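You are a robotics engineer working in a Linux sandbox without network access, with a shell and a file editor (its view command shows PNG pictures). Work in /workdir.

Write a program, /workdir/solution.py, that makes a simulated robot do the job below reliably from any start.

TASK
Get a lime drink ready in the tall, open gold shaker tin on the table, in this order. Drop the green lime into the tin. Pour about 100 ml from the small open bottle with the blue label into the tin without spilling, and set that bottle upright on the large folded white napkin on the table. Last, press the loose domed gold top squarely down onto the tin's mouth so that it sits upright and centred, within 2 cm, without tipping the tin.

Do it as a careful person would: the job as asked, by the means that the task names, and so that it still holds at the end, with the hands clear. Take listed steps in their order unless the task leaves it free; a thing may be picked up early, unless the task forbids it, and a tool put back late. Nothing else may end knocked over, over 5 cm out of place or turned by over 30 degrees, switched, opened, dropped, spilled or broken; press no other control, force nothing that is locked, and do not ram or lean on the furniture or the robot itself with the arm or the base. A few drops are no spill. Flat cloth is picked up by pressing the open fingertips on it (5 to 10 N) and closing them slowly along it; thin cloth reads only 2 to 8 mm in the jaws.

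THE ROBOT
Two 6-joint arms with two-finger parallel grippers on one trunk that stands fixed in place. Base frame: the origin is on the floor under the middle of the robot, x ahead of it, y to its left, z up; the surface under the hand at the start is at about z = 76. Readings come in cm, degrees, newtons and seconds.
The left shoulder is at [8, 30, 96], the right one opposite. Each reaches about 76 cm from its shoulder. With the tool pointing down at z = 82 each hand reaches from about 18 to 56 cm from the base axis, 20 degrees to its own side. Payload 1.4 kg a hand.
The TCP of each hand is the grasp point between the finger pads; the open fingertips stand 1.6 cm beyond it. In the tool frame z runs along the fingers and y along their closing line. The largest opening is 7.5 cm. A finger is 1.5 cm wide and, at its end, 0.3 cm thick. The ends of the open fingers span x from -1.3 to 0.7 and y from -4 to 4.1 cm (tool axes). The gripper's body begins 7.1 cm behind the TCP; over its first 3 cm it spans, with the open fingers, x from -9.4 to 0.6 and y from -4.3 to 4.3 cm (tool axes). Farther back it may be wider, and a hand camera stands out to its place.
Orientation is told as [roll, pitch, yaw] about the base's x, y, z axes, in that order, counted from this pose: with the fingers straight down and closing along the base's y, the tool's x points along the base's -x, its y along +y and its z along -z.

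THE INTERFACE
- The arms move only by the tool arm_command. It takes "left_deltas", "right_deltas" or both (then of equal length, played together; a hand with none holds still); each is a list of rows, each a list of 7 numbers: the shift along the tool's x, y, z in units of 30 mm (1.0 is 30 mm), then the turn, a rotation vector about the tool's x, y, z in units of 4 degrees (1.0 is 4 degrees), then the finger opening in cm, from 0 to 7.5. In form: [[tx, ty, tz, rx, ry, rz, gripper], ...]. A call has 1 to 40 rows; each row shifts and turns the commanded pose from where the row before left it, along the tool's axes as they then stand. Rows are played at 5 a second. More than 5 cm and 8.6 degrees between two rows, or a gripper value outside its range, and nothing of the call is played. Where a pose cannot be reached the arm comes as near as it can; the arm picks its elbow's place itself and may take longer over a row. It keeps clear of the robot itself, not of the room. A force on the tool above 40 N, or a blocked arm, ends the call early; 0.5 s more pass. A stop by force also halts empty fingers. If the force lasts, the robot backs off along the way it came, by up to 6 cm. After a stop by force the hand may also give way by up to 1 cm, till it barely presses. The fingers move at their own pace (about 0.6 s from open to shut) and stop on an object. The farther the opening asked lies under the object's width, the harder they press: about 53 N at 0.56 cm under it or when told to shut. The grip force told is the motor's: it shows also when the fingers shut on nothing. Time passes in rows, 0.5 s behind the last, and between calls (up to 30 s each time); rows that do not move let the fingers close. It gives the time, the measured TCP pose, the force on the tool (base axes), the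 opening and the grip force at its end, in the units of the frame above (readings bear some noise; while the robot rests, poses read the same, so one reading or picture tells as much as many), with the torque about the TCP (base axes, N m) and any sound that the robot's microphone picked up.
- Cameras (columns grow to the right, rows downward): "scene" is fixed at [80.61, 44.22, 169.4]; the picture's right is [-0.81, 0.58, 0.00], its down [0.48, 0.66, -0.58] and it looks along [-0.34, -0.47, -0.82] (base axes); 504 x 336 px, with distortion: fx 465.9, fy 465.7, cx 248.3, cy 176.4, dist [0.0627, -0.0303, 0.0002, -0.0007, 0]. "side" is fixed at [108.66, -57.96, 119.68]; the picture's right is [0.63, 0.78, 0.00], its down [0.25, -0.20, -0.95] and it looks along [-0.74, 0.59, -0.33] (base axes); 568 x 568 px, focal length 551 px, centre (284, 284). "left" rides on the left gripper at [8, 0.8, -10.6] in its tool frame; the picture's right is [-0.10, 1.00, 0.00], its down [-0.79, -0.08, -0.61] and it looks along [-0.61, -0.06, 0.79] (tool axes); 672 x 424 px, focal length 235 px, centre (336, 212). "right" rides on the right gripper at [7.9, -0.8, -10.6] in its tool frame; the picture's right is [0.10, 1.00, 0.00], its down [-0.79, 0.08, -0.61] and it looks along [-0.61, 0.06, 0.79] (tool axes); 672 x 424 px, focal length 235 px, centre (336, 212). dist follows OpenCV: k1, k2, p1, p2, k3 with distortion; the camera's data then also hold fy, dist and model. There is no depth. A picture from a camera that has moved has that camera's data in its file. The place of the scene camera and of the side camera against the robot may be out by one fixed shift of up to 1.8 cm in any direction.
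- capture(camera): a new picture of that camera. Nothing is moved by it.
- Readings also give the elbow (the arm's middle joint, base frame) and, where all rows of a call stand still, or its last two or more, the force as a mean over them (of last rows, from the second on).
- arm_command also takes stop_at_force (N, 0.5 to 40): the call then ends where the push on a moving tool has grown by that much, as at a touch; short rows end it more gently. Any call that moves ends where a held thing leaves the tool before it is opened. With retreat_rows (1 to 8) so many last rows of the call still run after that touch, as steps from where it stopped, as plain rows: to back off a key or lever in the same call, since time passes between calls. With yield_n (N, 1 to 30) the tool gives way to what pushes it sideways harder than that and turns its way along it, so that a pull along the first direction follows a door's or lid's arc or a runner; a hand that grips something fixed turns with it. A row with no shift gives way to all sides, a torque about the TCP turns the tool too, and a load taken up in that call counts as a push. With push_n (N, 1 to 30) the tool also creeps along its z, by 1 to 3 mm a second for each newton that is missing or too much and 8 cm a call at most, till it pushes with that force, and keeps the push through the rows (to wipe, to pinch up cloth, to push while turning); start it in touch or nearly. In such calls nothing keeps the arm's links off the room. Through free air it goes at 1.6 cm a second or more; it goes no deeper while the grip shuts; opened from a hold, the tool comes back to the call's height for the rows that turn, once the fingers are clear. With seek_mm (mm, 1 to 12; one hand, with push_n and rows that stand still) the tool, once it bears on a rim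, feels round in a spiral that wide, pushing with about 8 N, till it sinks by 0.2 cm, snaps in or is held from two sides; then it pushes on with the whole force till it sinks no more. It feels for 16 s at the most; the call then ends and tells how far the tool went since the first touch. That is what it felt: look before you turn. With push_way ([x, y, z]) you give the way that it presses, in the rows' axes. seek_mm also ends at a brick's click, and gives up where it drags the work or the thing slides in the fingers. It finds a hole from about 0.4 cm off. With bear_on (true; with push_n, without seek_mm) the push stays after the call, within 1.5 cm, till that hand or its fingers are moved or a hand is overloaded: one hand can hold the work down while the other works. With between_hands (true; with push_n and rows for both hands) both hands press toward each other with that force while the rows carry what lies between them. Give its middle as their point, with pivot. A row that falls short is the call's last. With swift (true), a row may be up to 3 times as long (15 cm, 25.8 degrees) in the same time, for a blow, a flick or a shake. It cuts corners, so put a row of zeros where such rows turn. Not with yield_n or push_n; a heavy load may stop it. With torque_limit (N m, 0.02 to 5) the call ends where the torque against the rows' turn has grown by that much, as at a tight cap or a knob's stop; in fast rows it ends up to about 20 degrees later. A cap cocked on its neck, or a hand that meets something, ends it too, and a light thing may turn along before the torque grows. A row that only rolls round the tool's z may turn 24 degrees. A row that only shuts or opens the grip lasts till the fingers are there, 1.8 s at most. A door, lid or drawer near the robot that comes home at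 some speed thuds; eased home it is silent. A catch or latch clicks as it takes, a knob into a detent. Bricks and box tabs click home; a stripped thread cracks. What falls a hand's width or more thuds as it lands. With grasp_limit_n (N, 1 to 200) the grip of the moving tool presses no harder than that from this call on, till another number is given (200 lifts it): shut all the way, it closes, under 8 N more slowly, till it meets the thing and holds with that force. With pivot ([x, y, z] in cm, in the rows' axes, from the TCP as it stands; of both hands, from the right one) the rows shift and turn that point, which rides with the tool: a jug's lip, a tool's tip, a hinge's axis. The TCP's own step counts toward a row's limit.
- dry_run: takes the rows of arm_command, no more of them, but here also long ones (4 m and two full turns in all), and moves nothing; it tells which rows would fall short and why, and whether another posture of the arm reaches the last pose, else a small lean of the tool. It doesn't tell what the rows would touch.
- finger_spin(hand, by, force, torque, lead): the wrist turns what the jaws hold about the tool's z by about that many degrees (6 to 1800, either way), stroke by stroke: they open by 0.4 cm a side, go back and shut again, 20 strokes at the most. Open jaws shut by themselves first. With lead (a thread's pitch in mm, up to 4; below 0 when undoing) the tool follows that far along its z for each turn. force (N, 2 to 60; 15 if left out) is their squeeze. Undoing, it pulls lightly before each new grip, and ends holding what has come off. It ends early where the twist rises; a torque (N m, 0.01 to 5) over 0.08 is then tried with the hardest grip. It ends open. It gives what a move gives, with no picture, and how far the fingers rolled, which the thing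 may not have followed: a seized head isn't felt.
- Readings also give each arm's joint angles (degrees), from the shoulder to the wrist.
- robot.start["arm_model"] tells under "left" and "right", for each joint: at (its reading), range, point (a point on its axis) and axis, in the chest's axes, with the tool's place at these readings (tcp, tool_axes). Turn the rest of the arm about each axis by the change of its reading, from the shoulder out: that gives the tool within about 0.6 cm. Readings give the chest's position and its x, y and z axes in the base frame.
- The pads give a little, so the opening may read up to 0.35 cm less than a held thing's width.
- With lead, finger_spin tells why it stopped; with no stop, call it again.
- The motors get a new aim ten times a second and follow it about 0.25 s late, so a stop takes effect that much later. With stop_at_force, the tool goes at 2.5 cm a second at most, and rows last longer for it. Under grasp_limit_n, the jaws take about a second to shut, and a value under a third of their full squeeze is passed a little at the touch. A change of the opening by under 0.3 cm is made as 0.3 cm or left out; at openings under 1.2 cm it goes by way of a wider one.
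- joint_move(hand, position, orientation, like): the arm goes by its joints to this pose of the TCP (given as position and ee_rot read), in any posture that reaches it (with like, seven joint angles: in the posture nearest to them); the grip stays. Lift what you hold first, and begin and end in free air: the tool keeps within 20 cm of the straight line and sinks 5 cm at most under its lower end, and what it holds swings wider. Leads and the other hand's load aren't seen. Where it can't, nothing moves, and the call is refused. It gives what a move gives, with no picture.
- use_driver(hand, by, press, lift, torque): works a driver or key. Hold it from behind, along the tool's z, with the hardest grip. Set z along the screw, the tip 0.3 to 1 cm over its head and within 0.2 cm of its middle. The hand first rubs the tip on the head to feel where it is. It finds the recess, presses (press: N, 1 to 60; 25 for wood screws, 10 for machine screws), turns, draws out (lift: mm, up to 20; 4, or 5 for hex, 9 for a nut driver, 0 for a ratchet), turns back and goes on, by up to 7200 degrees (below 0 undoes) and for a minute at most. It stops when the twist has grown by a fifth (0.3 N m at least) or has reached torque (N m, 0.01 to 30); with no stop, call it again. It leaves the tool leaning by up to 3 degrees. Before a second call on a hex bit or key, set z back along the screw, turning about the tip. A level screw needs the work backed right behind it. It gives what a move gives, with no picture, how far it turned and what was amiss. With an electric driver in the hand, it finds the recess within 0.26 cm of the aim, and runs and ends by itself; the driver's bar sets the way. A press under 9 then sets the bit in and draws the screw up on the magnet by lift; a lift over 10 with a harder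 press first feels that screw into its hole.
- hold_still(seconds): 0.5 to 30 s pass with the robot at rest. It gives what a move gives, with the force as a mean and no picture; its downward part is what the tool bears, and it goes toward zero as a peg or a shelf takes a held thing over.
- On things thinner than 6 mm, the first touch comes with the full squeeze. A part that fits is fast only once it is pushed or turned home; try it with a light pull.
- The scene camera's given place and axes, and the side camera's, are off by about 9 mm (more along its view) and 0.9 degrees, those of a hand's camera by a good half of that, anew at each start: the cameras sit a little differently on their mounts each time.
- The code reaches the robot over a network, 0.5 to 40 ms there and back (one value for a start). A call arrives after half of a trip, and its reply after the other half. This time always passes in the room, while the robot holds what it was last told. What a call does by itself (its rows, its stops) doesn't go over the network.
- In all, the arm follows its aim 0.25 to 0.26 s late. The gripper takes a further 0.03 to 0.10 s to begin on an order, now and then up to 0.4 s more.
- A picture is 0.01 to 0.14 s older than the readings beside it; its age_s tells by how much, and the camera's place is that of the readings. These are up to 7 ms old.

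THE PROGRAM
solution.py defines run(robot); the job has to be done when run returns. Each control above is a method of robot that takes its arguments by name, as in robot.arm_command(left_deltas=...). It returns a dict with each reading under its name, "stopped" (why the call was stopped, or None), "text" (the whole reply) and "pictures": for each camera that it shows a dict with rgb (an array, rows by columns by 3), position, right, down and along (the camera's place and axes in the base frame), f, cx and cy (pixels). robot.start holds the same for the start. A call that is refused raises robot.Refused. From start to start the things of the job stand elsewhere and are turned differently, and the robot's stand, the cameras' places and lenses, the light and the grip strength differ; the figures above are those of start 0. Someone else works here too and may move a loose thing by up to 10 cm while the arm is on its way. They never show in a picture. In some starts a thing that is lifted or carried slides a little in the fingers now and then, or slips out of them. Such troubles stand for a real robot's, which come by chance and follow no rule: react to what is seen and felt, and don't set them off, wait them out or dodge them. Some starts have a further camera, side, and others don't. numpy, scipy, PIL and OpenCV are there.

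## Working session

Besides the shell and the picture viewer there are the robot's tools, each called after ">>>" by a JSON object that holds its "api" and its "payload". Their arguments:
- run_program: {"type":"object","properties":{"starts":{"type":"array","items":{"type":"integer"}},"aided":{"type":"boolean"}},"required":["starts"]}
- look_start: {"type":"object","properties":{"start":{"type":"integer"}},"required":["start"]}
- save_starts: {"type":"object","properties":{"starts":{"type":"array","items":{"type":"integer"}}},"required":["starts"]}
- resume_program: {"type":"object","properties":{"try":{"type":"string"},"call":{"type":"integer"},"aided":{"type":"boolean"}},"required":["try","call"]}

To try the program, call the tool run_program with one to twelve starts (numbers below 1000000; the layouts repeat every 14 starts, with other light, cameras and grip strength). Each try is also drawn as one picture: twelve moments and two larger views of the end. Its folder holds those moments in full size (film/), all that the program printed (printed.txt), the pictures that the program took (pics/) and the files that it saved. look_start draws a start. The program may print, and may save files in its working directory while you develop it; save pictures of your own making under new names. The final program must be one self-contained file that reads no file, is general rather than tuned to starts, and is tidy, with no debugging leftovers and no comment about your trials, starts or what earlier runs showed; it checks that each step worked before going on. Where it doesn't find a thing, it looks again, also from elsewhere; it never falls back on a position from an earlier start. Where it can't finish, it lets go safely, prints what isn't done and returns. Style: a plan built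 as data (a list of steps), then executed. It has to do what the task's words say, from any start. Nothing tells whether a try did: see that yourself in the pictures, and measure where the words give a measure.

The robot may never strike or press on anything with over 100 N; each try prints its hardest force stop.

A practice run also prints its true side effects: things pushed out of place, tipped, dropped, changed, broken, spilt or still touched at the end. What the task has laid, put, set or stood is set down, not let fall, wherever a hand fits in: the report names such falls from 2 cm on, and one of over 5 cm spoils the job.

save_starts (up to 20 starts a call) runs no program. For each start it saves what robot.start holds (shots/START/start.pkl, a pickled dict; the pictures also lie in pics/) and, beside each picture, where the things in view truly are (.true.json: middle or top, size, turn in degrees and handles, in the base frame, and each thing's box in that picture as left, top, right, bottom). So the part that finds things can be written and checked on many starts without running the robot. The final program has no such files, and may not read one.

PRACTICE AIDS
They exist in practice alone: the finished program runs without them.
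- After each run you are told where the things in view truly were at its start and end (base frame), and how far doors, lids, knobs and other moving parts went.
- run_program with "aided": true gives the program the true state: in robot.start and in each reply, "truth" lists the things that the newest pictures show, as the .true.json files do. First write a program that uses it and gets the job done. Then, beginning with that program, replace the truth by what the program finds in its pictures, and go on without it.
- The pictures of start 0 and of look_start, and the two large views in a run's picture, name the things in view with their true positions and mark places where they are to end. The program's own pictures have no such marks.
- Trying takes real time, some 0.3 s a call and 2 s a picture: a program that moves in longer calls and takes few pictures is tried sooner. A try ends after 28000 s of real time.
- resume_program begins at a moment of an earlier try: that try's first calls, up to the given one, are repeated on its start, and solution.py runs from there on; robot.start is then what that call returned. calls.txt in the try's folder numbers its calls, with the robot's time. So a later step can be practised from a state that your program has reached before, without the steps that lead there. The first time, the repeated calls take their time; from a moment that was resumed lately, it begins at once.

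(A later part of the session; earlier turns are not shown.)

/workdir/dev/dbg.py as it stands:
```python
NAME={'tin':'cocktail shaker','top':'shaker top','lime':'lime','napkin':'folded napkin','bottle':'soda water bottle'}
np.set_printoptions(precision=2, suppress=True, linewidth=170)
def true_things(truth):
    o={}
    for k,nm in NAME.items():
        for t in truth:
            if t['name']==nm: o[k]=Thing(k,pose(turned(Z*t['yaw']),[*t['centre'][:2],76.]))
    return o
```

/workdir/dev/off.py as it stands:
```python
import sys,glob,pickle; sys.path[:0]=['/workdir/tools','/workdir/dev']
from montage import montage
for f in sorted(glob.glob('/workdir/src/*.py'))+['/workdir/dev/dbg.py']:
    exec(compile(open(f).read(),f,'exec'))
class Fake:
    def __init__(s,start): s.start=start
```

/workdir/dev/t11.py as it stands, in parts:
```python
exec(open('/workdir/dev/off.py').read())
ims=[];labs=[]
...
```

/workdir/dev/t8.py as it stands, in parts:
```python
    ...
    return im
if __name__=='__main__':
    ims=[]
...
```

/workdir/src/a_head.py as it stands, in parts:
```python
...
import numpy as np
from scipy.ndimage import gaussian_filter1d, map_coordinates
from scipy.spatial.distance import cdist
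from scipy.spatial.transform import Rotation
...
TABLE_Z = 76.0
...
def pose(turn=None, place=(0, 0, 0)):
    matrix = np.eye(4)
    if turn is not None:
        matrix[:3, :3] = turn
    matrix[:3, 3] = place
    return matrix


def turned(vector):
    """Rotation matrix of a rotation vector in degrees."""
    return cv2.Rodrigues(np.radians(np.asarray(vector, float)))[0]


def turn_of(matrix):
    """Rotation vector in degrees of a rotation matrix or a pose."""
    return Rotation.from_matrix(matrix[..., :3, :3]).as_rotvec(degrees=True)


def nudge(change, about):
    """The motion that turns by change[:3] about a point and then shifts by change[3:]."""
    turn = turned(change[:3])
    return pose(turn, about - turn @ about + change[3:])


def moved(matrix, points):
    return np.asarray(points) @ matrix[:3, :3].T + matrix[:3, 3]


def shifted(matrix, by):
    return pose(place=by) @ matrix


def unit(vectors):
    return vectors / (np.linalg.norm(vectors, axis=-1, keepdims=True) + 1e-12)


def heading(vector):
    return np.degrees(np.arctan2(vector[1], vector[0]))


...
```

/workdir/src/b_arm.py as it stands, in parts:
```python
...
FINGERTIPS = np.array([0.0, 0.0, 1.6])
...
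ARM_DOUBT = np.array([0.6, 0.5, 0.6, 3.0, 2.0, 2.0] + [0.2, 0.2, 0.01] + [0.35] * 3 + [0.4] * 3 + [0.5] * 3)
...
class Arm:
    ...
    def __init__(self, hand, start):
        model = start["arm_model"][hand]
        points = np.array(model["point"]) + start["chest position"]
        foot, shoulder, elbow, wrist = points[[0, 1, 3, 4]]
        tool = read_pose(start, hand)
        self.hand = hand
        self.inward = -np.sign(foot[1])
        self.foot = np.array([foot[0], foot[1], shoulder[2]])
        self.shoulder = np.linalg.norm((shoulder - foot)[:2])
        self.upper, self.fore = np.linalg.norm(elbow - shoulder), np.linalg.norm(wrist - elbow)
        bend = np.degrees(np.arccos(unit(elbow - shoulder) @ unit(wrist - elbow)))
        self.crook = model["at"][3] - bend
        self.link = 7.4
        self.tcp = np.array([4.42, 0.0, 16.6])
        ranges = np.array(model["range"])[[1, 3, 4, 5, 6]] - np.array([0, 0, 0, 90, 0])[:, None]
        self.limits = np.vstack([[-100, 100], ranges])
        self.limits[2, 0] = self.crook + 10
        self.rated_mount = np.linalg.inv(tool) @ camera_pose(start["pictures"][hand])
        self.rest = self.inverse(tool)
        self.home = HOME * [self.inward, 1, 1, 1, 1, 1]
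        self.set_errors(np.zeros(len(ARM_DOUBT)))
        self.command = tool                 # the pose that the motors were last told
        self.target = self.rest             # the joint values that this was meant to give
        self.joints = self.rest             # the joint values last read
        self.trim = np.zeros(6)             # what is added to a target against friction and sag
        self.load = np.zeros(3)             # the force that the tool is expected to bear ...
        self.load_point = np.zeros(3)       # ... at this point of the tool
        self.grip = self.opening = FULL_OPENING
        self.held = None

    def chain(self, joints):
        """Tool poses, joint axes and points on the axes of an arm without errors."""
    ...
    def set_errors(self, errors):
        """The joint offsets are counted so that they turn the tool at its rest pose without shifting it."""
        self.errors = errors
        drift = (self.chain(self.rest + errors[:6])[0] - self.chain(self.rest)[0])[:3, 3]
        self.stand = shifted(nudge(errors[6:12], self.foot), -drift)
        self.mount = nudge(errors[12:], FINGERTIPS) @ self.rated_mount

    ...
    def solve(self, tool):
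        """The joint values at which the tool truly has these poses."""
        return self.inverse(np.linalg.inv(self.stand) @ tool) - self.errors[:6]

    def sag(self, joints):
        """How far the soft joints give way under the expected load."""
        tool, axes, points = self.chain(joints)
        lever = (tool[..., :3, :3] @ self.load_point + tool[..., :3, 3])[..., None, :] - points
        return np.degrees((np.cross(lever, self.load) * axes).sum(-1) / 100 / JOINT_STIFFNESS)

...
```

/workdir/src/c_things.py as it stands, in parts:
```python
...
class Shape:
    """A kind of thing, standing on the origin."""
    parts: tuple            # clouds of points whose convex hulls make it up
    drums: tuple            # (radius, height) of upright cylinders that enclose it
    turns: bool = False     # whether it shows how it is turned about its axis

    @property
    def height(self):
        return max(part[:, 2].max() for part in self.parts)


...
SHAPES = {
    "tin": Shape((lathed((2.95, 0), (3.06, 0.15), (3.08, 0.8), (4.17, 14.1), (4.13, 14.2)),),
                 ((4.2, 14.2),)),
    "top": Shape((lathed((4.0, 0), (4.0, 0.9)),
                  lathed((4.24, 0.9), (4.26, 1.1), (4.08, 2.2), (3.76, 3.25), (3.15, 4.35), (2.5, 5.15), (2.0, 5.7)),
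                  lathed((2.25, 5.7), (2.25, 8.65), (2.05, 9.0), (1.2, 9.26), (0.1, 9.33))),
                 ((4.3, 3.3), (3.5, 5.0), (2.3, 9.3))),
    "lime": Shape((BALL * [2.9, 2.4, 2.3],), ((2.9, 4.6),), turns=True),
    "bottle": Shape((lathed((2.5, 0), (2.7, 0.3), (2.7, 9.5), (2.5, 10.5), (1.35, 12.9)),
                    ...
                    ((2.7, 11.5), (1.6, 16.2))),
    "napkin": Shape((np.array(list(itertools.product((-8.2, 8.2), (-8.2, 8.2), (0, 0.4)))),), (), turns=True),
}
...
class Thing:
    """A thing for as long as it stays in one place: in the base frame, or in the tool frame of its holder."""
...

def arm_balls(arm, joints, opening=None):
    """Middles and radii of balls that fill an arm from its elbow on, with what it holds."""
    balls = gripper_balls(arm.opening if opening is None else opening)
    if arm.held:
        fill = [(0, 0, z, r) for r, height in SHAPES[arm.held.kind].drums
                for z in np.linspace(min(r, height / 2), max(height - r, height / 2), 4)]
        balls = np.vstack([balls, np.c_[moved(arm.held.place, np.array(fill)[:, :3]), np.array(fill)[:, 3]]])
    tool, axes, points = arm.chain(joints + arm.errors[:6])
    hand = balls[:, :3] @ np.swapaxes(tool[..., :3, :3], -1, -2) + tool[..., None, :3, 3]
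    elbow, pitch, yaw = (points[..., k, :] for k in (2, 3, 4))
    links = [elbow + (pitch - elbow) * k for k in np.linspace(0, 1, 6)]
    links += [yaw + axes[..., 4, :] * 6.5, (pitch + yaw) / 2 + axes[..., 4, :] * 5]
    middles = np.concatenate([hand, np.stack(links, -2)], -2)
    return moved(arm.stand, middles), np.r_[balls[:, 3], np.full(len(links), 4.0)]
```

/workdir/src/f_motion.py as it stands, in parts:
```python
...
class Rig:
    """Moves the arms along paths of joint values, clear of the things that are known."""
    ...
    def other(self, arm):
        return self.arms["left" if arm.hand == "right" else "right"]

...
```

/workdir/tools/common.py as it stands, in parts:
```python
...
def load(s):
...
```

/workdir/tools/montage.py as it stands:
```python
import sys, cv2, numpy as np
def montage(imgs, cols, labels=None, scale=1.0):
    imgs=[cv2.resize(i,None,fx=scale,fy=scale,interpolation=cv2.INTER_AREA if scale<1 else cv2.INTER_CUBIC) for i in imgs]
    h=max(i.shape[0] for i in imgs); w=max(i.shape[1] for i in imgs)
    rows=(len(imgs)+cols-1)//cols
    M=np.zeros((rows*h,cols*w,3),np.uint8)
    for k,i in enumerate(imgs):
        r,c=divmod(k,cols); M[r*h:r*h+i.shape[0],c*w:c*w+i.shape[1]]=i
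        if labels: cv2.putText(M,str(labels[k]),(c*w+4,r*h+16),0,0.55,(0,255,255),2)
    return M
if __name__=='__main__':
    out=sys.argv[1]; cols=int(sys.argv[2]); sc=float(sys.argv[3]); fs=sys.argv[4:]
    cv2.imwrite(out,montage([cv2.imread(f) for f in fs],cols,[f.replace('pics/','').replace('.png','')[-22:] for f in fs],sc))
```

View /workdir/out/m1.png

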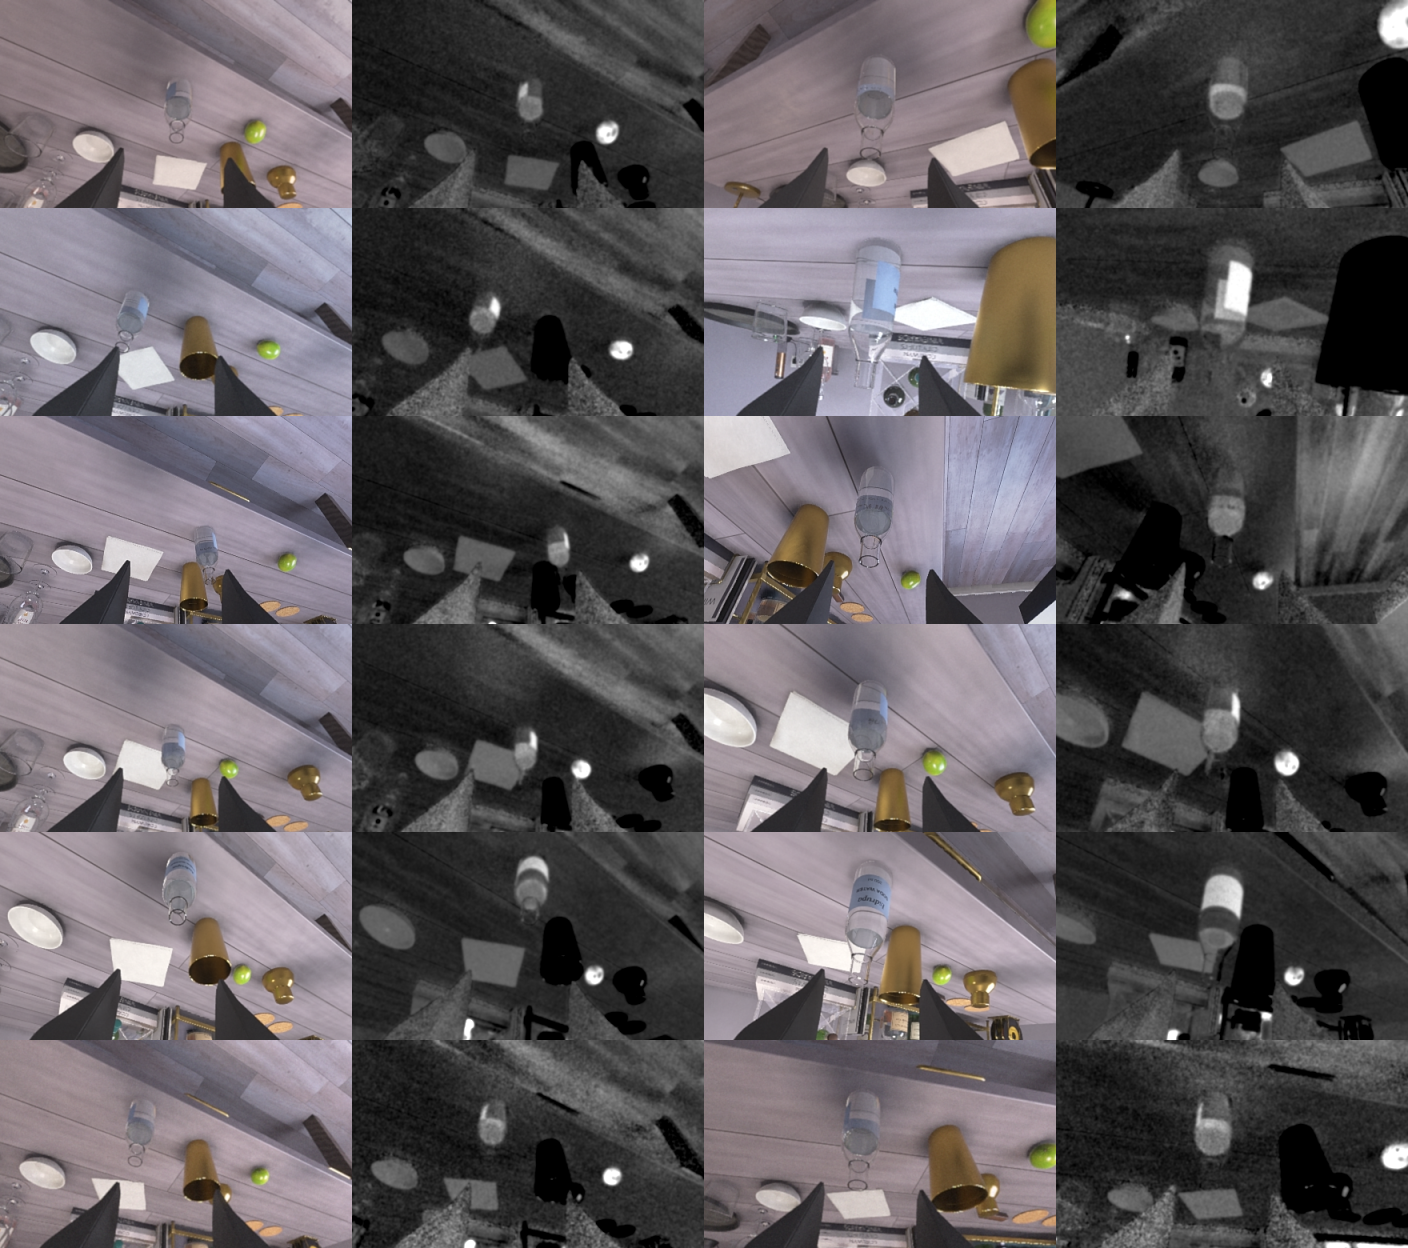

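```bash
cd /workdir && python3 - <<'E'
import re
s=open('src/a_head.py').read()
s=s.replace('''def moved(matrix, points):''','''def change_between(start, end):
    """The turn and shift, in the axes of one pose, that lead to another."""
    step = np.linalg.inv(start) @ end
    return np.r_[turn_of(step), step[:3, 3]]


def turning(axes, about, frame):
    """How a frame turns and shifts, in its own axes, per degree about each of these axes."""
    return np.c_[axes @ frame[:3, :3], np.radians(np.cross(axes, frame[:3, 3] - about)) @ frame[:3, :3]]


def nudging(pivot, frame):
    """How a frame turns and shifts, in its own axes, per unit of a nudge in the axes of another."""
    axes = pivot[:3, :3].T
    return np.vstack([turning(axes, pivot[:3, 3], frame), np.c_[np.zeros((3, 3)), axes @ frame[:3, :3]]])


def moved(matrix, points):''')
s=s.replace("def nudge(change, about):","def nudge(change, about=np.zeros(3)):")
open('src/a_head.py','w').write(s)
s=open('src/b_arm.py').read()
s=s.replace('''    def sag(self, joints):''','''    def slopes(self, frame):
        """How a frame that rides with the camera would move with each of the errors."""
        tool, axes, points = self.chain(self.joints + self.errors[:6])
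        rest, rest_axes, rest_points = self.chain(self.rest + self.errors[:6])
        drift = np.radians(np.cross(rest_axes, rest[:3, 3] - rest_points)) @ frame[:3, :3]
        return np.vstack([turning(axes, moved(self.stand, points), frame) - np.c_[np.zeros((6, 3)), drift],
                          nudging(pose(place=self.foot), frame),
                          nudging(self.stand @ tool @ pose(place=FINGERTIPS), frame)])

    def sag(self, joints):''')
open('src/b_arm.py','w').write(s)
E
cat > src/d_vision.py <<'E'
# ---------------------------------------------------------------------------------------------- seeing

WORK_AREA = ((24.0, 88.0), (-48.0, 48.0))


def sample(image, pixels):
    """Values of a picture between its pixels."""
    flat = pixels.reshape(-1, 2).astype(np.float32)
    padded = np.resize(flat, (len(flat) // 512 + 1, 512, 2))
    values = cv2.remap(image, padded, None, cv2.INTER_LINEAR, borderMode=cv2.BORDER_REPLICATE)
    return values.reshape(-1, *image.shape[2:])[:len(flat)].reshape(pixels.shape[:-1] + image.shape[2:])


def ramp(values, low, high):
    return np.clip((values - low) / (high - low), 0, 1)


@dataclass
class Sighting:
    """What one picture tells of a thing's pose: a quadratic cost around the pose that was fitted."""
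    kind: str
    seen: np.ndarray        # in the camera's frame
    curvature: np.ndarray
    slope: np.ndarray
    support: float          # the share of the outline that the picture bears out
    match: float            # the same, of that part of the outline which nothing hides


class View:
    """A picture of a hand's camera, and the search for known shapes in it."""

    def __init__(self, picture, arm, arms):
        self.camera = arm.tool() @ arm.mount
        self.focus, self.centre = picture["f"], np.array([picture["cx"], picture["cy"]]) - 0.5
        self.colour = cv2.GaussianBlur(picture["rgb"].astype(np.float32), (0, 0), 0.7)
        self.size = np.array(self.colour.shape[1::-1])
        self.arm_depth = self.depth_of_arms(arms)
        self.depth = self.arm_depth
        logs = np.log(self.colour + 8)
        if arm.tint is None:
            arm.tint = self.table_tint(logs)
        red, green, blue = np.moveaxis(logs - arm.tint, -1, 0)
        warm, greenish = (red + green) / 2 - blue, cv2.GaussianBlur(green - red, (0, 0), 0.8)
        plain = 1 - ramp(warm, 0.2, 0.4)
        gold = (1 - plain) * ramp(greenish, 0.08, 0.0)
        self.cue = {"tin": gold, "top": gold, "lime": (1 - plain) * ramp(greenish, 0.02, 0.1),
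                    "napkin": 2.5 * green + 2 * plain * warm, "bottle": 14 * plain * greenish.clip(0, 0.12)}

    def depth_of_arms(self, arms):
        """For a coarse grid of pixels, how far off an arm blocks the view."""
        grid = np.stack(np.meshgrid(*[np.arange(2, size, 4) for size in self.size]), -1)
        rays = unit(np.dstack([(grid - self.centre) / self.focus, np.ones(grid.shape[:2])])).astype(np.float32)
        depth = np.full(grid.shape[:2], np.inf, np.float32)
        for arm in arms:
            middles, radii = arm_balls(arm, arm.joints, bare=True)
            for middle, radius in zip(moved(np.linalg.inv(self.camera), middles), radii):
                distance = np.linalg.norm(middle)
                if distance > radius + 3.5:
                    depth[(rays @ middle > np.sqrt(distance ** 2 - radius ** 2)) & (depth > distance)] = distance
        return depth

    def table_tint(self, logs):
        """The table's colour in this camera, by which all colours are judged."""
        spots = np.array(list(itertools.product(range(35, 70), range(-35, 35), [TABLE_Z])))
        spots = moved(np.linalg.inv(self.camera), spots)
        return np.median(sample(logs, self.pixels(spots[self.shows(spots)])), 0)

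    def pixels(self, points):
        return points[..., :2] / np.maximum(points[..., 2:], 0.1) * self.focus + self.centre

    def shows(self, points):
        """Whether points in the camera's frame are in the picture with nothing known before them."""
        pixels = self.pixels(points)
        cells = np.clip(pixels, 0, self.size - 1).astype(int) // 4
        inside = ((pixels > 4) & (pixels < self.size - 5)).all(-1) & (points[..., 2] > 1)
        return inside & (np.linalg.norm(points, axis=-1) < self.depth[cells[..., 1], cells[..., 0]])

    def hide_behind(self, things, kind):
        """Take account of the things that may cover one of this kind, or blend with it."""
        self.depth = self.arm_depth.copy()
        for thing in things:
            seen = np.linalg.inv(self.camera) @ thing.pose()
            alike = self.cue[thing.kind] is self.cue[kind]
            if thing.kind in (kind, "napkin"):
                continue
            cover = np.zeros(self.depth.shape, np.uint8)
            for part in SHAPES[thing.kind].parts:
                points = moved(seen, part)
                pixels = self.pixels(points[points[:, 2] > 1]).clip(-2000, 2000)
                if len(pixels) > 2:
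                    cv2.fillConvexPoly(cover, cv2.convexHull((pixels / 4).astype(np.int32)), 1)
            distance = 0 if alike else np.linalg.norm(moved(seen, Z * SHAPES[thing.kind].height / 2))
            covered = cv2.dilate(cover, np.ones((3, 3))) > 0
            self.depth[covered] = np.minimum(self.depth[covered], distance)

    def outline(self, parts, seen, count=100):
        """Points of a shape that lie on its outline in the picture, and the outward directions there."""
        hulls = []
        for part in parts:
            points = moved(seen, part)
            part, points = part[points[:, 2] > 1], points[points[:, 2] > 1]
            if len(part) > 2:
                ring = cv2.convexHull(self.pixels(points).astype(np.float32), returnPoints=False)[:, 0]
                hulls.append((part[ring], self.pixels(points[ring])))
        sides = [np.roll(corners, -1, 0) - corners for _, corners in hulls]
        outward = [unit(side[:, ::-1] * [1, -1]) for side in sides]
        steps = [np.linalg.norm(np.roll(corners, -1, 0) - corners, axis=1) + 1e-9 for corners, _ in hulls]
        spacing = sum(step.sum() for step in steps) / count
        found = [np.zeros((0, 5))]
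        for number, (corners, _) in enumerate(hulls):
            ends = np.r_[0, np.cumsum(steps[number])]
            along = np.arange(spacing / 2, ends[-1], spacing)
            side = np.searchsorted(ends, along) - 1
            share = ((along - ends[side]) / steps[number][side])[:, None]
            points = corners[side] * (1 - share) + np.roll(corners, -1, 0)[side] * share
            beyond = self.pixels(moved(seen, points)) + 1.5 * outward[number][side]
            free = np.ones(len(points), bool)
            for (_, polygon), normals in zip(hulls, outward):
                free &= (beyond @ normals.T - (polygon * normals).sum(1)).max(1) > 1.0
            found.append(np.c_[points, outward[number][side]][free])
        found = np.vstack(found)
        return found[:, :3], found[:, 3:]

    def contrast(self, kind, points, normals, margin):
        """For sets of outline points: how much more the inside looks like the thing than the outside does."""
        pixels, step = self.pixels(points), normals * (margin * self.focus / np.maximum(points[..., 2:], 5))
        cue, shown = self.cue[kind], self.shows(points)
        rise = np.clip(sample(cue, pixels - step) - sample(cue, pixels + step), -1, 1)
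        return (rise * shown).sum(-1) / (shown.sum(-1) + 0.25 * shown.shape[-1] + 1e-9)

    def search(self, kind, area):
        """The likeliest places for a thing on a stretch of the table, the best first."""
        shape, from_base = SHAPES[kind], np.linalg.inv(self.camera)
        parts = shape.parts[:1] if kind == "bottle" else shape.parts
        offsets = np.array(list(itertools.product(np.arange(-3.6, 4, 0.8), np.arange(-3.6, 4, 0.8), [0])))
        turns = range(0, 90, 10) if kind == "napkin" else [0]
        found = []
        for x, y in itertools.product(*[np.arange(low + 4, high, 8) for low, high in area]):
            middle = moved(from_base, [x, y, TABLE_Z + shape.height / 2])
            if middle[2] < 5 or (np.abs(self.pixels(middle) - self.centre) > 0.6 * self.size).any():
                continue
            for turn in turns:
                place = pose(turned(Z * turn), (x, y, TABLE_Z))
                points, normals = self.outline(parts, from_base @ place, 48)
                points = moved(from_base @ place, points) + (offsets @ from_base[:3, :3].T)[:, None]
                scores = self.contrast(kind, points, normals, 1.2 if kind == "napkin" else 0.7)
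                found.append((scores.max(), shifted(place, offsets[scores.argmax()])))
        best = []
        for score, place in sorted(found, key=lambda entry: -entry[0]):
            if score > 0.2 and all(np.linalg.norm(place[:3, 3] - other[:3, 3]) > 4 for other in best):
                best.append(place)
        return best[:3]

    def edges(self, kind, pixels, normals, reach):
        """How far along each normal the thing's edge lies, and whether there is one."""
        steps = np.arange(-reach - 2, reach + 2.1, 0.5)
        cue = sample(self.cue[kind], pixels[:, None] + normals[:, None] * steps[:, None])
        fall, steps = cue[:, :-6] - cue[:, 6:], steps[3:-3]
        best = (fall.clip(None, 1.2) * np.exp(-0.4 * (steps / reach) ** 2)).argmax(1)
        offsets = steps[best]
        for _ in range(2):
            across = offsets[:, None] + np.arange(-3, 3.1, 0.25)
            colours = sample(self.colour, pixels[:, None] + normals[:, None] * across[..., None])
            colours = colours - colours[:, -5:-2].mean(1, keepdims=True)
            inside = colours[:, 2:5].mean(1, keepdims=True)
            share = (colours * inside).sum(-1) / ((inside ** 2).sum(-1) + 1e-6)
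            offsets = offsets + share[:, 4:-4].clip(0, 1).sum(1) * 0.25 - 2.125
        return offsets, fall[np.arange(len(best)), best] > 0.25

    def fit(self, kind, start, spread, reaches=(14, 10, 7, 5, 3, 2, 2)):
        """Fit a shape to the picture, from a pose in the base frame with so much spread (a covariance)."""
        first = seen = np.linalg.inv(self.camera) @ start
        for reach in reaches:
            points, normals = self.outline(SHAPES[kind].parts, seen)
            placed = moved(seen, points)
            shown = self.shows(placed)
            if shown.sum() < 0.25 * len(points) + 1:
                return None
            points, normals, placed = points[shown], normals[shown], placed[shown]
            offsets, found = self.edges(kind, self.pixels(placed), normals, reach)
            rise = np.c_[normals, -(normals * placed[:, :2]).sum(1) / placed[:, 2]] * self.focus / placed[:, 2:]
            rise = rise @ seen[:3, :3]
            slopes = np.c_[np.radians(np.cross(points, rise)), rise, np.ones(len(points))]
            noise, change = max(0.4, reach / 5), np.zeros(7)
            prior = np.linalg.inv(block_diag(spread, 0.3 ** 2))
            drift = np.r_[change_between(first, seen), 0]
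            for scale in (reach, 2 * noise, 1.5 * noise):
                misses = offsets - slopes @ change
                weights = 0.15 * found / noise ** 2 / (1 + (misses / scale) ** 2) ** 2
                curvature, slope = slopes.T * weights @ slopes, -slopes.T @ (weights * offsets)
                change = np.linalg.solve(curvature + prior, -slope - prior @ drift)
            last, seen = seen, seen @ nudge(change[:6])
        fitting = (found & (np.abs(offsets - slopes @ change) < 1.0)).sum()
        blur = curvature[:6, 6] / (curvature[6, 6] + prior[6, 6])
        return Sighting(kind, last, curvature[:6, :6] - np.outer(blur, curvature[6, :6]), slope[:6] - blur * slope[6],
                        fitting / len(shown), fitting / shown.sum())
E
cat > src/e_scene.py <<'E'
# ---------------------------------------------------------------------------------------------- keeping track

SHOT_DOUBT = np.array([0.15] * 3 + [0.07] * 3)          # of the camera's pose in any one picture
ON_TABLE = np.array([0.05, 0.05, 0.05, 6.0, 6.0, 0.02])
IN_HAND = np.array([1.0, 5.0, 1.0, 0.8, 0.08, 0.8])


def doubt_of(thing):
    """How little is known of a thing's pose once it may have been moved."""
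    doubt = (IN_HAND if thing.holder else ON_TABLE).copy()
    if SHAPES[thing.kind].turns:
        doubt[2] = 40
    return doubt


class Scene:
    """A Kalman filter over the arms' errors and the things' poses, fed with the hand cameras' pictures."""

    def __init__(self, rig):
        self.rig, self.things = rig, rig.things
        sizes = {**{hand: len(ARM_DOUBT) for hand in rig.arms}, **{kind: 6 for kind in SHAPES}, "shot": 6}
        ends = np.cumsum(list(sizes.values()))
        self.slots = {name: slice(end - size, end) for (name, size), end in zip(sizes.items(), ends)}
        self.spread = np.eye(ends[-1])
        for hand in rig.arms:
            self.renew(hand, ARM_DOUBT)

    def renew(self, name, doubt):
        slot = self.slots[name]
        self.spread[slot] = self.spread[:, slot] = 0
        self.spread[slot, slot] = np.diag(doubt ** 2)

    def put(self, kind, place, holder=None):
        """Take a thing to be about here from now on."""
        for arm in self.rig.arms.values():
            if arm.held and arm.held.kind == kind:
                arm.held = None
        thing = self.things[kind] = Thing(kind, place, holder)
        if holder:
            holder.held = thing
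        self.renew(kind, doubt_of(thing))

    def slopes(self, arm, thing):
        """How a thing would move before an arm's camera with each of the filter's unknowns."""
        frame = thing.pose()
        slopes = np.zeros((len(self.spread), 6))
        slopes[self.slots[thing.kind]] = nudging(thing.holder.tool() if thing.holder else pose(place=frame[:3, 3]), frame)
        slopes[self.slots[arm.hand]] = -arm.slopes(frame)
        if thing.holder:
            slopes[self.slots[thing.holder.hand]][:12] += thing.holder.slopes(frame)[:12]
        if thing.holder is not arm:
            slopes[self.slots["shot"]] = -nudging(arm.tool() @ arm.mount, frame)
        return slopes

    def apply(self, change):
        for hand, arm in self.rig.arms.items():
            arm.set_errors(arm.errors + change[self.slots[hand]])
        for kind, thing in self.things.items():
            thing.place = nudge(change[self.slots[kind]], thing.place[:3, 3] * (not thing.holder)) @ thing.place

    def weigh(self, arm, sightings, spread, done):
        """The best further change, the spread after it, and how badly the sightings then fit."""
        curvature = np.linalg.inv(spread)
        slope, cost = curvature @ done, done @ curvature @ done
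        camera = arm.tool() @ arm.mount
        for sighting in sightings:
            thing = self.things[sighting.kind]
            shot = nudge(done[self.slots["shot"]] * (thing.holder is not arm))
            miss = change_between(camera @ shot @ sighting.seen, thing.pose())
            slopes = self.slopes(arm, thing)
            curvature = curvature + slopes @ sighting.curvature @ slopes.T
            slope = slope + slopes @ (sighting.curvature @ miss + sighting.slope)
            cost += miss @ (sighting.curvature @ miss + 2 * sighting.slope)
        change = -np.linalg.solve(curvature, slope)
        return change, np.linalg.inv(curvature), cost + slope @ change

    def absorb(self, arm, sightings):
        """Update the filter; a thing that fits badly counts as moved, and after that as mistaken."""
        def loosened(kind):
            extra = np.zeros(len(done))
            extra[self.slots[kind]] = doubt_of(self.things[kind]) ** 2
            return spread + np.diag(extra)

        spread, done = self.spread, np.zeros(len(self.spread))
        while sightings:
            cost = self.weigh(arm, sightings, spread, done)[2]
            options = [(12, sightings, loosened(sighting.kind), sighting.kind) for sighting in sightings]
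            options += [(30, [s for s in sightings if s is not sighting], spread, sighting.kind) for sighting in sightings]
            costs = [price + self.weigh(arm, kept, wider, done)[2] for price, kept, wider, _ in options]
            if min(costs) > cost:
                break
            price, sightings, spread, kind = options[int(np.argmin(costs))]
            print("   ", "moved" if price < 20 else "dropped", kind, round(cost, 1), round(min(costs) - price, 1))  #DBG
        for _ in range(3):
            change, self.spread, self.cost = self.weigh(arm, sightings, spread, done)
            self.apply(change)
            done += change
        return sightings

    def sight(self, view, arm, kind, place):
        """Fit a thing to a picture, starting from a place on the table or in its holder."""
        known = self.things.get(kind)
        thing = Thing(kind, place, known.holder if known else None)
        slopes = self.slopes(arm, thing)
        spread = self.spread.copy()
        slot = self.slots[kind]
        spread[slot] = spread[:, slot] = 0
        spread[slot, slot] = np.diag(np.minimum(doubt_of(thing), [9, 9, 30, 2, 2, 2]) ** 2)
        sighting = view.fit(kind, thing.pose(), slopes.T @ spread @ slopes + np.diag([0.5] * 3 + [0.2] * 3) ** 2)
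        self.tried.append(sighting)  #DBG
        return sighting if sighting and sighting.support > 0.35 and sighting.match > 0.6 else None

    def read(self, view, arm, kinds):
        """Find things in a picture; tells which were seen."""
        self.renew("shot", SHOT_DOUBT)
        self.tried = []  #DBG
        sightings = []
        for kind in kinds:
            view.hide_behind(self.things.values(), kind)
            known = self.things.get(kind)
            sighting = known and self.sight(view, arm, kind, known.place)
            if not sighting and not (known and known.holder):
                area = WORK_AREA if not known else [(middle - 12, middle + 12) for middle in known.place[:2, 3]]
                for place in view.search(kind, area):
                    sighting = self.sight(view, arm, kind, place)
                    if sighting:
                        break
                if sighting and not known:
                    self.put(kind, place)
            if sighting:
                sightings.append(sighting)
        return [sighting.kind for sighting in self.absorb(arm, sightings)]
E
python3 - <<'E'
s=open('/workdir/src/c_things.py').read()
s=s.replace('''def arm_balls(arm, joints, opening=None):
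    """Middles and radii of balls that fill an arm from its elbow on, with what it holds."""''','''def arm_balls(arm, joints, opening=None, bare=False):
    """Middles and radii of balls that fill an arm from its elbow on, and unless bare what it holds."""''').replace("    if arm.held:\n","    if arm.held and not bare:\n")
open('/workdir/src/c_things.py','w').write(s)
s=open('/workdir/src/b_arm.py').read()
s=s.replace("        self.held = None\n","        self.held = None\n        self.tint = None                    # the table's colour in this arm's camera\n")
open('/workdir/src/b_arm.py','w').write(s)
s=open('/workdir/src/a_head.py').read()
s=s.replace("from scipy.ndimage import gaussian_filter1d, map_coordinates\n","from scipy.linalg import block_diag\n")
open('/workdir/src/a_head.py','w').write(s)
E
cat > dev/t12.py <<'E'
exec(open('/workdir/dev/off.py').read())
def overlay(view,rgb,things,tried=()):
    im=rgb[:,:,::-1].copy()
    for t in things:
        seen=np.linalg.inv(view.camera)@t.pose(); P,n=view.outline(SHAPES[t.kind].parts,seen)
        for u in view.pixels(moved(seen,P)).clip(-999,999): cv2.circle(im,tuple(np.round(u).astype(int).tolist()),0,(0,0,255),-1)
    return im
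def replay(f,kinds=('tin','top','lime','napkin'),verbose=True):
    D=pickle.load(open(f,'rb')); rig=Rig(Fake(D['start'])); sc=Scene(rig); T=true_things(D['start']['truth']); ims=[]; views=[]
    for l in D['log']:
        for h,a in rig.arms.items(): a.joints=l['joints'][h]; a.opening=l['opening'][h]
        arm=rig.arms[l['hand']]; t0=time.time(); v=View(l['pic'],arm,rig.arms.values()); t1=time.time(); seen=sc.read(v,arm,kinds)
        T.update(true_things(l['truth'] or []))
        if verbose: print(l['hand'][0],l['tag'][:6].ljust(6),'%.2f %.2f'%(t1-t0,time.time()-t1),'cost %.0f'%sc.cost,' '.join('%s%s%s'%(k[:3],'+' if k in seen else '-',np.round(t.place[:2,3]-T[k].place[:2,3],1)) for k,t in sc.things.items()),'|',' '.join('%s %.2f/%.2f'%(s.kind[:3],s.support,s.match) for s in sc.tried if s))
        v.camera=arm.tool()@arm.mount; ims.append(overlay(v,l['pic']['rgb'],sc.things.values())); views.append(v)
    return D,rig,sc,ims,views
if __name__=='__main__':
    for s in sys.argv[1:]:
        D,rig,sc,ims,_=replay(glob.glob(f'runs/00[78]_start{s}/log.pkl')[0])
        for h,a in rig.arms.items(): print(h,a.errors,'\n',np.sqrt(np.diag(sc.spread))[sc.slots[h]])
    cv2.imwrite('out/m1.png',montage([i[:300] for i in ims],3,None,0.75))
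E
python3 dev/t12.py 22
```

```text
l home   0.03 1.01 cost 3 tin+[-1.5 -0.5] top+[-1.1 -0.5] lim+[-1.4 -0.2] nap+[-2.  -0.7] | tin 0.86/0.97 top 1.00/1.00 lim 0.90/1.00 nap 0.45/1.00
    moved lime 21.1 5.9
r home   0.02 0.08 cost 6 tin+[-0.6  0.2] top+[-0.9  0.2] lim+[-0.6  0.3] nap+[-0.7  0.3] | tin 0.47/0.89 top 0.85/0.85 lim 0.97/0.97 nap 0.95/0.95
    moved lime 17.7 2.8
l survey 0.02 0.09 cost 3 tin+[-0.6  0.2] top+[-0.9  0.3] lim+[-0.6  0.2] nap+[-0.6  0.4] | tin 0.94/0.94 top 0.98/0.98 lim 1.00/1.00 nap 0.61/1.00
l survey 0.02 0.14 cost 11 tin+[-0.5  0.2] top+[-0.7  0.3] lim+[-0.4  0.2] nap-[-0.6  0.3] | tin 0.93/0.94 top 0.64/0.94 lim 0.95/0.95 nap 0.28/0.67 nap 0.29/0.59 nap 0.11/0.31
l lime   0.02 0.05 cost 19 tin+[ 0. -0.] top-[-0.  0.] lim+[0.1 0. ] nap+[ 0.2 -0. ] | tin 0.74/0.91 lim 0.93/0.93 nap 0.75/0.99
l top    0.01 0.05 cost 6 tin+[0.1 0. ] top+[-0.   0.1] lim-[0.1 0.1] nap+[0.2 0. ] | tin 0.89/0.93 top 0.96/0.96 nap 0.52/1.00
l tin    0.02 0.05 cost 6 tin+[0.1 0. ] top-[-0.   0.1] lim+[0.1 0.1] nap+[ 0.2 -0. ] | tin 0.86/0.86 lim 0.90/0.90 nap 0.56/0.95
    moved lime 17.0 3.9
r survey 0.02 0.08 cost 4 tin+[0. 0.] top+[-0.   0.1] lim+[0.  0.2] nap+[ 0.1 -0. ] | tin 0.78/0.95 top 0.43/0.72 lim 0.98/0.98 nap 0.96/0.96
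r survey 0.01 0.06 cost 5 tin+[-0.   0.1] top+[-0.1  0.1] lim+[-0.1  0.2] nap+[0.1 0. ] | tin 0.59/0.95 top 0.74/0.74 lim 1.00/1.00 nap 0.95/0.95
r bottle 0.01 0.05 cost 19 tin+[0.1 0. ] top-[0.  0.1] lim+[0.2 0.1] nap+[0.1 0. ] | tin 0.83/0.83 lim 0.54/0.78 nap 0.87/0.87
r bottle 0.02 0.05 cost 12 tin+[0.1 0. ] top-[0.  0.1] lim-[0.2 0.1] nap+[0.1 0.1] | tin 0.31/0.79 tin 0.33/0.85 tin 0.37/0.88 nap 0.60/0.92
r bottle 0.02 0.07 cost 5 tin+[0.1 0.1] top-[0.  0.2] lim-[0.1 0.2] nap+[0.2 0.1] | tin 0.41/1.00 lim 0.35/0.35 lim 0.27/0.27 nap 0.91/0.91
r napkin 0.02 0.08 cost 17 tin+[0.1 0.1] top-[0.1 0.2] lim-[0.2 0.2] nap+[0.2 0.1] | tin 0.61/0.76 top 0.17/0.36 nap 0.92/0.92
left [-0.18 -0.05  0.37 -4.16  2.39 -0.    0.11 -0.12  0.    0.02  0.2   0.05 -0.17 -0.23  0.   -0.67  0.32 -0.02] 
 [0.37 0.37 0.38 0.41 0.19 0.46 0.15 0.16 0.01 0.3  0.26 0.23 0.19 0.14 0.39 0.14 0.1  0.21]
right [ 0.36  0.49  0.18 -0.02 -1.77  0.08 -0.21 -0.25  0.   -0.1  -0.19  0.18 -0.07  0.2   0.01 -0.05 -0.3   0.76] 
 [0.35 0.28 0.47 0.49 0.12 0.43 0.16 0.16 0.01 0.3  0.26 0.2  0.13 0.11 0.39 0.11 0.09 0.17]
```

```bash
cd /workdir && python3 - <<'E'
s=open('src/d_vision.py').read()
s=s.replace('''        blur = curvature[:6, 6] / (curvature[6, 6] + prior[6, 6])
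        return Sighting(kind, last, curvature[:6, :6] - np.outer(blur, curvature[6, :6]), slope[:6] - blur * slope[6],
                        fitting / len(shown), fitting / shown.sum())''','''        flaws = np.diag(np.r_[0.2, 0.2, SHAPES[kind].twist, 0.02, 0.02, 0.02, EDGE_DOUBT] ** 2)
        soften = np.linalg.inv(np.eye(7) + curvature @ flaws)
        return Sighting(kind, last, (soften @ curvature)[:6, :6], (soften @ slope)[:6],
                        fitting / len(shown), fitting / shown.sum())''')
s=s.replace("block_diag(spread, 0.3 ** 2)","block_diag(spread, EDGE_DOUBT ** 2)")
s=s.replace("WORK_AREA = ((24.0, 88.0), (-48.0, 48.0))\n","WORK_AREA = ((24.0, 88.0), (-48.0, 48.0))\nEDGE_DOUBT = 0.3        # pixels by which blur may move a whole outline in or out\n")
s=s.replace('''turns = range(0, 90, 10) if kind == "napkin" else [0]''','''turns = {"napkin": range(0, 90, 10), "lime": range(0, 180, 45)}.get(kind, [0])''')
open('src/d_vision.py','w').write(s)
s=open('src/c_things.py').read()
s=s.replace("    turns: bool = False     # whether it shows how it is turned about its axis","    twist: float = 0.0      # how well, if at all, its outline shows how it is turned about its axis")
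s=s.replace("((2.9, 4.6),), turns=True)","((2.9, 4.6),), twist=15.0)").replace("(), turns=True)","(), twist=1.0)")
open('src/c_things.py','w').write(s)
s=open('src/e_scene.py').read()
s=s.replace(".turns:",".twist:")
open('src/e_scene.py','w').write(s)
E
cat > dev/t13.py <<'E'
exec(open('/workdir/dev/t12.py').read().split("if __name__")[0])
for s in range(20,34):
    print('start',s)
    D,rig,sc,ims,_=replay(glob.glob(f'runs/00[78]_start{s}/log.pkl')[0],verbose=False); T=true_things(D['start']['truth'])
    for l in D['log']: T.update(true_things(l['truth']))
    print('  ',' '.join('%s%s%s'%(k[:3],np.round(t.place[:2,3]-T[k].place[:2,3],1),'' if not SHAPES[k].twist else ' %.0f'%((heading(t.place[:3,0])-heading(T[k].place[:3,0])+90)%180-90)) for k,t in sc.things.items()))
    for h,a in rig.arms.items(): print('  ',h[0],np.round(a.errors,1))
E
python3 dev/t13.py; python3 dev/t12.py 27
```

```text
start 20
   tin[-0.1 -0.1] top[0. 0.] lim[-0.   0.2] -9 nap[-0.  -0.2] 0
   l [-0.3  0.  -0.1  0.9  0.1 -0.3  0.1 -0.1 -0.   0.1  0.1  0.1 -0.2  0.7 -0.   0.5  0.  -0.1]
   r [ 0.5 -0.  -0.2  1.4 -1.7  0.8 -0.  -0.1  0.  -0.  -0.1  0.3 -0.  -0.2  0.   0.1 -0.  -0.6]
start 21
    moved lime 22.2 10.0
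   tin[-0.3 -0. ] top[-0.1  0. ] lim[-0.3 -0.2] -2 nap[-0.1 -0.1] 0
   l [-0.3  0.1 -0.3  0.9 -0.2 -2.4  0.1 -0.1 -0.  -0.1  0.   0.2  0.4 -0.6 -0.1 -0.5 -0.4  0.6]
   r [ 0.1  0.  -0.1 -1.2 -0.9  0.5 -0.  -0.1 -0.   0.1 -0.   0.1  0.1 -0.1  0.  -0.1 -0.1  0.1]
start 22
    moved lime 25.4 5.9
   tin[0.2 0.1] top[0.1 0.2] lim[0.2 0.2] -12 nap[0.2 0.1] 0
   l [-0.1 -0.1  0.4 -4.2  2.4  0.1  0.1 -0.1  0.   0.   0.2  0.1 -0.2 -0.2  0.  -0.6  0.3 -0. ]
   r [ 0.4  0.5  0.3 -0.1 -1.8  0.1 -0.2 -0.2  0.  -0.1 -0.2  0.2 -0.   0.2  0.  -0.  -0.3  0.7]
start 23
    moved napkin 1094.9 2.4
    moved napkin 1656.4 8.4
   tin[0.2 0.2] top[0.1 0.3] lim[-0.   0.2] 9 nap[0.3 0.2] -89
   l [ 0.4  0.3 -0.1 -0.5 -0.4  0.9  0.2 -0.2  0.  -0.   0.1  0.1 -0.2  0.2  0.  -0.3  0.   0.2]
   r [-0.4  0.2  0.2 -0.   0.8 -0.8  0.2 -0.1 -0.   0.  -0.1 -0.1  0.3 -0.6 -0.1 -0.   0.4  0.1]
start 24
   tin[0.1 0. ] top[0.2 0.1] lim[0.1 0.4] -8 nap[ 0.2 -0.1] 0
   l [-0.   0.3 -0.2 -3.5 -0.4 -3.7  0.2 -0.   0.   0.1  0.3 -0.  -0.1 -0.2 -0.1 -0.4 -0.2  0.6]
   r [ 0.3  0.2  0.2  2.1 -1.4  0.6 -0.1 -0.3  0.  -0.1 -0.2  0.2 -0.3 -0.3 -0.  -0.   0.5 -0.3]
start 25
   tin[0.3 0. ] top[0.4 0.1] lim[0.1 0.3] -12 nap[0.4 0. ] 0
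   l [ 0.   0.  -0.1  2.   1.2  0.7  0.3 -0.2  0.  -0.   0.2  0.1  0.2 -0.   0.   0.4  0.5 -0.2]
   r [-0.1  0.5 -0.3 -4.4  1.6 -2.2 -0.1 -0.1 -0.   0.1 -0.2  0.1  0.1 -0.1 -0.1 -0.3 -0.2  0.5]
start 26
   tin[ 0.1 -0. ] top[0.1 0. ] lim[0.1 0.1] -4 nap[-45.8 -28.9] -84
   l [ 0.4  0.3 -0.1  0.1 -1.1  4.   0.1 -0.1  0.   0.1  0.1  0.2 -0.2  0.   0.2  0.3 -0.1  0. ]
   r [-0.3  0.4  0.4 -3.5  0.4  1.8 -0.  -0.1 -0.  -0.  -0.1  0.2  0.  -0.1  0.1  0.3 -0.2 -0.6]
start 27
    moved tin 193.9 58.9
    moved napkin 58.9 38.2
    moved lime 38.2 14.1
    moved napkin 155.5 10.6
    moved napkin 140.4 7.3
    moved napkin 147.6 7.8
   tin[ 0.1 -0.1] top[0.2 0.2] lim[0.2 0. ] 4 nap[ 0.4 -0.2] 0
   l [ 0.7 -0.   0.3  2.9 -2.9 -3.4  0.1 -0.1  0.   0.2  0.2  0.1 -0.2 -0.1 -0.1 -0.2  0.1 -0.2]
   r [-0.1 -0.1  0.1  2.9 -0.8 -0.2  0.  -0.1 -0.  -0.2 -0.2  0.1  0.1 -0.2 -0.1 -0.2  0.6 -0.7]
start 28
   tin[0.2 0.1] top[0.1 0.1] lim[0.2 0.3] -12 nap[0.3 0.1] -90
   l [ 0.1  0.1 -0.3  1.4  1.8  2.1  0.  -0.1  0.   0.   0.2  0.  -0.3 -0.1  0.1 -0.1  0.1  0.7]
   r [ 0.1 -0.1 -0.  -1.4  0.4 -0.6  0.  -0.1 -0.  -0.  -0.2 -0.1 -0.  -0.2 -0.1 -0.   0.1  0. ]
start 29
   tin[0.3 0.1] top[0.3 0.3] lim[0.2 0.2] 3 nap[0.4 0.1] -90
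   l [ 0.2  0.   0.4  2.9 -0.8 -1.2 -0.  -0.3  0.   0.   0.4  0.1  0.1  0.3 -0.   0.9  0.2 -0.9]
   r [-0.3 -0.1  0.2  2.3 -0.2  1.6  0.  -0.1 -0.   0.  -0.4 -0.1 -0.3 -0.3  0.   0.8  0.2 -0. ]
start 30
   tin[0. 0.] top[-0.1  0.1] lim[0.1 0.2] -12 nap[0.1 0.1] -90
   l [ 0.1 -0.1 -0.1 -2.7  1.4 -0.6 -0.  -0.1  0.  -0.1  0.3 -0.  -0.1 -0.2  0.   0.6  0.  -0.2]
   r [-0.1 -0.1 -0.  -2.8  0.7 -5.4 -0.1 -0.1 -0.   0.  -0.3  0.1  0.4  0.5 -0.3 -0.3  0.3 -0.3]
start 31
    moved napkin 54.8 7.6
    moved napkin 129.4 9.0
    moved napkin 2095.2 9.2
   tin[0.2 0.1] top[0.1 0.2] lim[ 0.  -0.1] 1 nap[0.4 0.1] 0
   l [ 0.3  0.2  0.1 -1.5  0.2 -0.1  0.2 -0.2  0.  -0.2  0.1  0.1 -0.4 -0.   0.   0.1  0.1  0.4]
   r [-0.8 -0.1 -0.  -0.3  2.6  2.5 -0.  -0.1 -0.   0.1 -0.1  0.3  0.1 -0.1  0.1  0.3 -0.1 -0.7]
start 32
   tin[0.1 0.2] top[-0.   0.5] lim[-0.3  0.3] 13 nap[0.3 0.5] 1
   l [ 0.1  0.2 -0.1 -1.4  1.1  0.1  0.2 -0.2  0.  -0.1  0.1  0.2 -0.2 -0.3  0.   0.4  0.1 -0.6]
   r [-0.2  0.2  0.1 -4.1  1.6  0.  -0.  -0.2 -0.   0.1 -0.1  0.2  0.  -0.4 -0.   0.3  0.4 -0.5]
start 33
    moved top 18259.7 7.6
   tin[0.2 0.3] top[-0.   0.3] lim[0.  0.3] -6 nap[0.6 0.4] -89
   l [-0.1  0.4  0.2 -0.3  1.4 -1.6 -0.  -0.1  0.  -0.   0.2  0.1  0.  -0.3 -0.1  0.7  0.3  0.2]
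   r [-0.   0.4 -0.3  3.8  1.5  2.1 -0.1 -0.1 -0.   0.  -0.2  0.1 -0.1 -0.2  0.1  0.9 -0.3 -0.4]
l home   0.04 1.66 cost 5 tin+[-2.2 -1.4] top+[ 0.2 -1.2] lim+[-1.  -0.9] nap+[-2.  -3.2] | tin 0.50/0.77 top 1.00/1.00 lim 1.00/1.00 nap 0.46/0.92
    moved tin 193.9 58.9
    moved napkin 58.9 38.2
    moved lime 38.2 14.1
r home   0.02 0.26 cost 15 tin+[ 1.1 -0.3] top+[1.  0.2] lim+[ 0.9 -0.3] nap+[ 9.1 -0.3] | tin 0.95/0.98 top 0.85/0.85 lim 0.91/0.91 nap 0.12/0.32 nap 0.36/0.80
    moved napkin 155.5 10.6
l survey 0.02 0.21 cost 11 tin+[ 0.5 -0.4] top+[ 0.6 -0.2] lim+[ 0.5 -0.3] nap+[ 0.7 -0.5] | tin 0.88/0.88 top 0.98/0.98 lim 1.00/1.00 nap 0.55/0.55 nap 0.96/0.96
l survey 0.02 0.08 cost 3 tin+[ 0.4 -0.5] top+[ 0.6 -0.4] lim+[ 0.5 -0.4] nap+[ 0.6 -0.8] | tin 0.37/0.88 top 0.98/0.98 lim 1.00/1.00 nap 0.53/0.96
l lime   0.02 0.17 cost 8 tin+[ 0.4 -0.5] top+[ 0.6 -0.4] lim+[ 0.5 -0.4] nap-[ 0.5 -0.6] | tin 0.68/0.82 top 0.91/0.92 lim 0.83/0.83 nap 0.22/0.81 nap 0.20/0.36
l top    0.02 0.11 cost 9 tin+[ 0.3 -0.3] top+[ 0.4 -0.1] lim-[ 0.4 -0.2] nap+[ 0.5 -0.4] | tin 0.36/0.78 top 0.98/0.98 lim 0.50/0.50 lim 0.47/0.47 nap 0.95/0.95
r survey 0.02 0.09 cost 6 tin+[-0.1 -0.2] top+[ 0.2 -0. ] lim+[ 0.1 -0.1] nap+[ 0.2 -0.5] | tin 0.98/0.98 top 0.91/0.91 lim 0.92/0.92 nap 0.44/0.77
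    moved napkin 140.4 7.3
r survey 0.02 0.22 cost 7 tin+[-0.1 -0.2] top+[0.2 0.1] lim+[ 0.1 -0. ] nap+[ 5.4 -1.2] | tin 0.99/0.99 top 0.75/0.75 lim 1.00/1.00 nap 0.32/1.00 nap 0.32/1.00 nap 0.42/0.70
    moved napkin 147.6 7.8
r bottle 0.02 0.20 cost 8 tin+[-0.1 -0.2] top+[0.1 0. ] lim+[ 0.  -0.1] nap+[ 0.  -0.6] | tin 0.73/0.83 top 0.87/0.87 lim 0.85/0.85 nap 0.52/0.55 nap 0.69/0.87
r bottle 0.02 0.07 cost 3 tin-[ 0.2 -0.1] top-[0.3 0.2] lim-[0.2 0.1] nap+[ 0.4 -0.3] | tin 0.25/0.57 tin 0.27/0.61 tin 0.18/0.19 nap 0.73/0.87
r bottle 0.02 0.07 cost 10 tin+[ 0.1 -0.1] top-[0.2 0.2] lim-[0.2 0. ] nap+[ 0.4 -0.2] | tin 0.77/0.77 nap 0.66/0.73
left [ 0.67 -0.05  0.27  2.85 -2.85 -3.4   0.07 -0.15  0.    0.21  0.21  0.06 -0.21 -0.15 -0.12 -0.21  0.14 -0.18] 
 [0.36 0.35 0.45 0.51 0.19 0.44 0.16 0.17 0.01 0.31 0.28 0.22 0.21 0.16 0.39 0.19 0.18 0.24]
right [-0.08 -0.15  0.05  2.91 -0.8  -0.24  0.01 -0.15 -0.   -0.2  -0.23  0.1   0.11 -0.23 -0.06 -0.2   0.56 -0.67] 
 [0.38 0.32 0.41 0.45 0.19 0.45 0.16 0.16 0.01 0.31 0.27 0.19 0.2  0.17 0.39 0.17 0.16 0.18]
```

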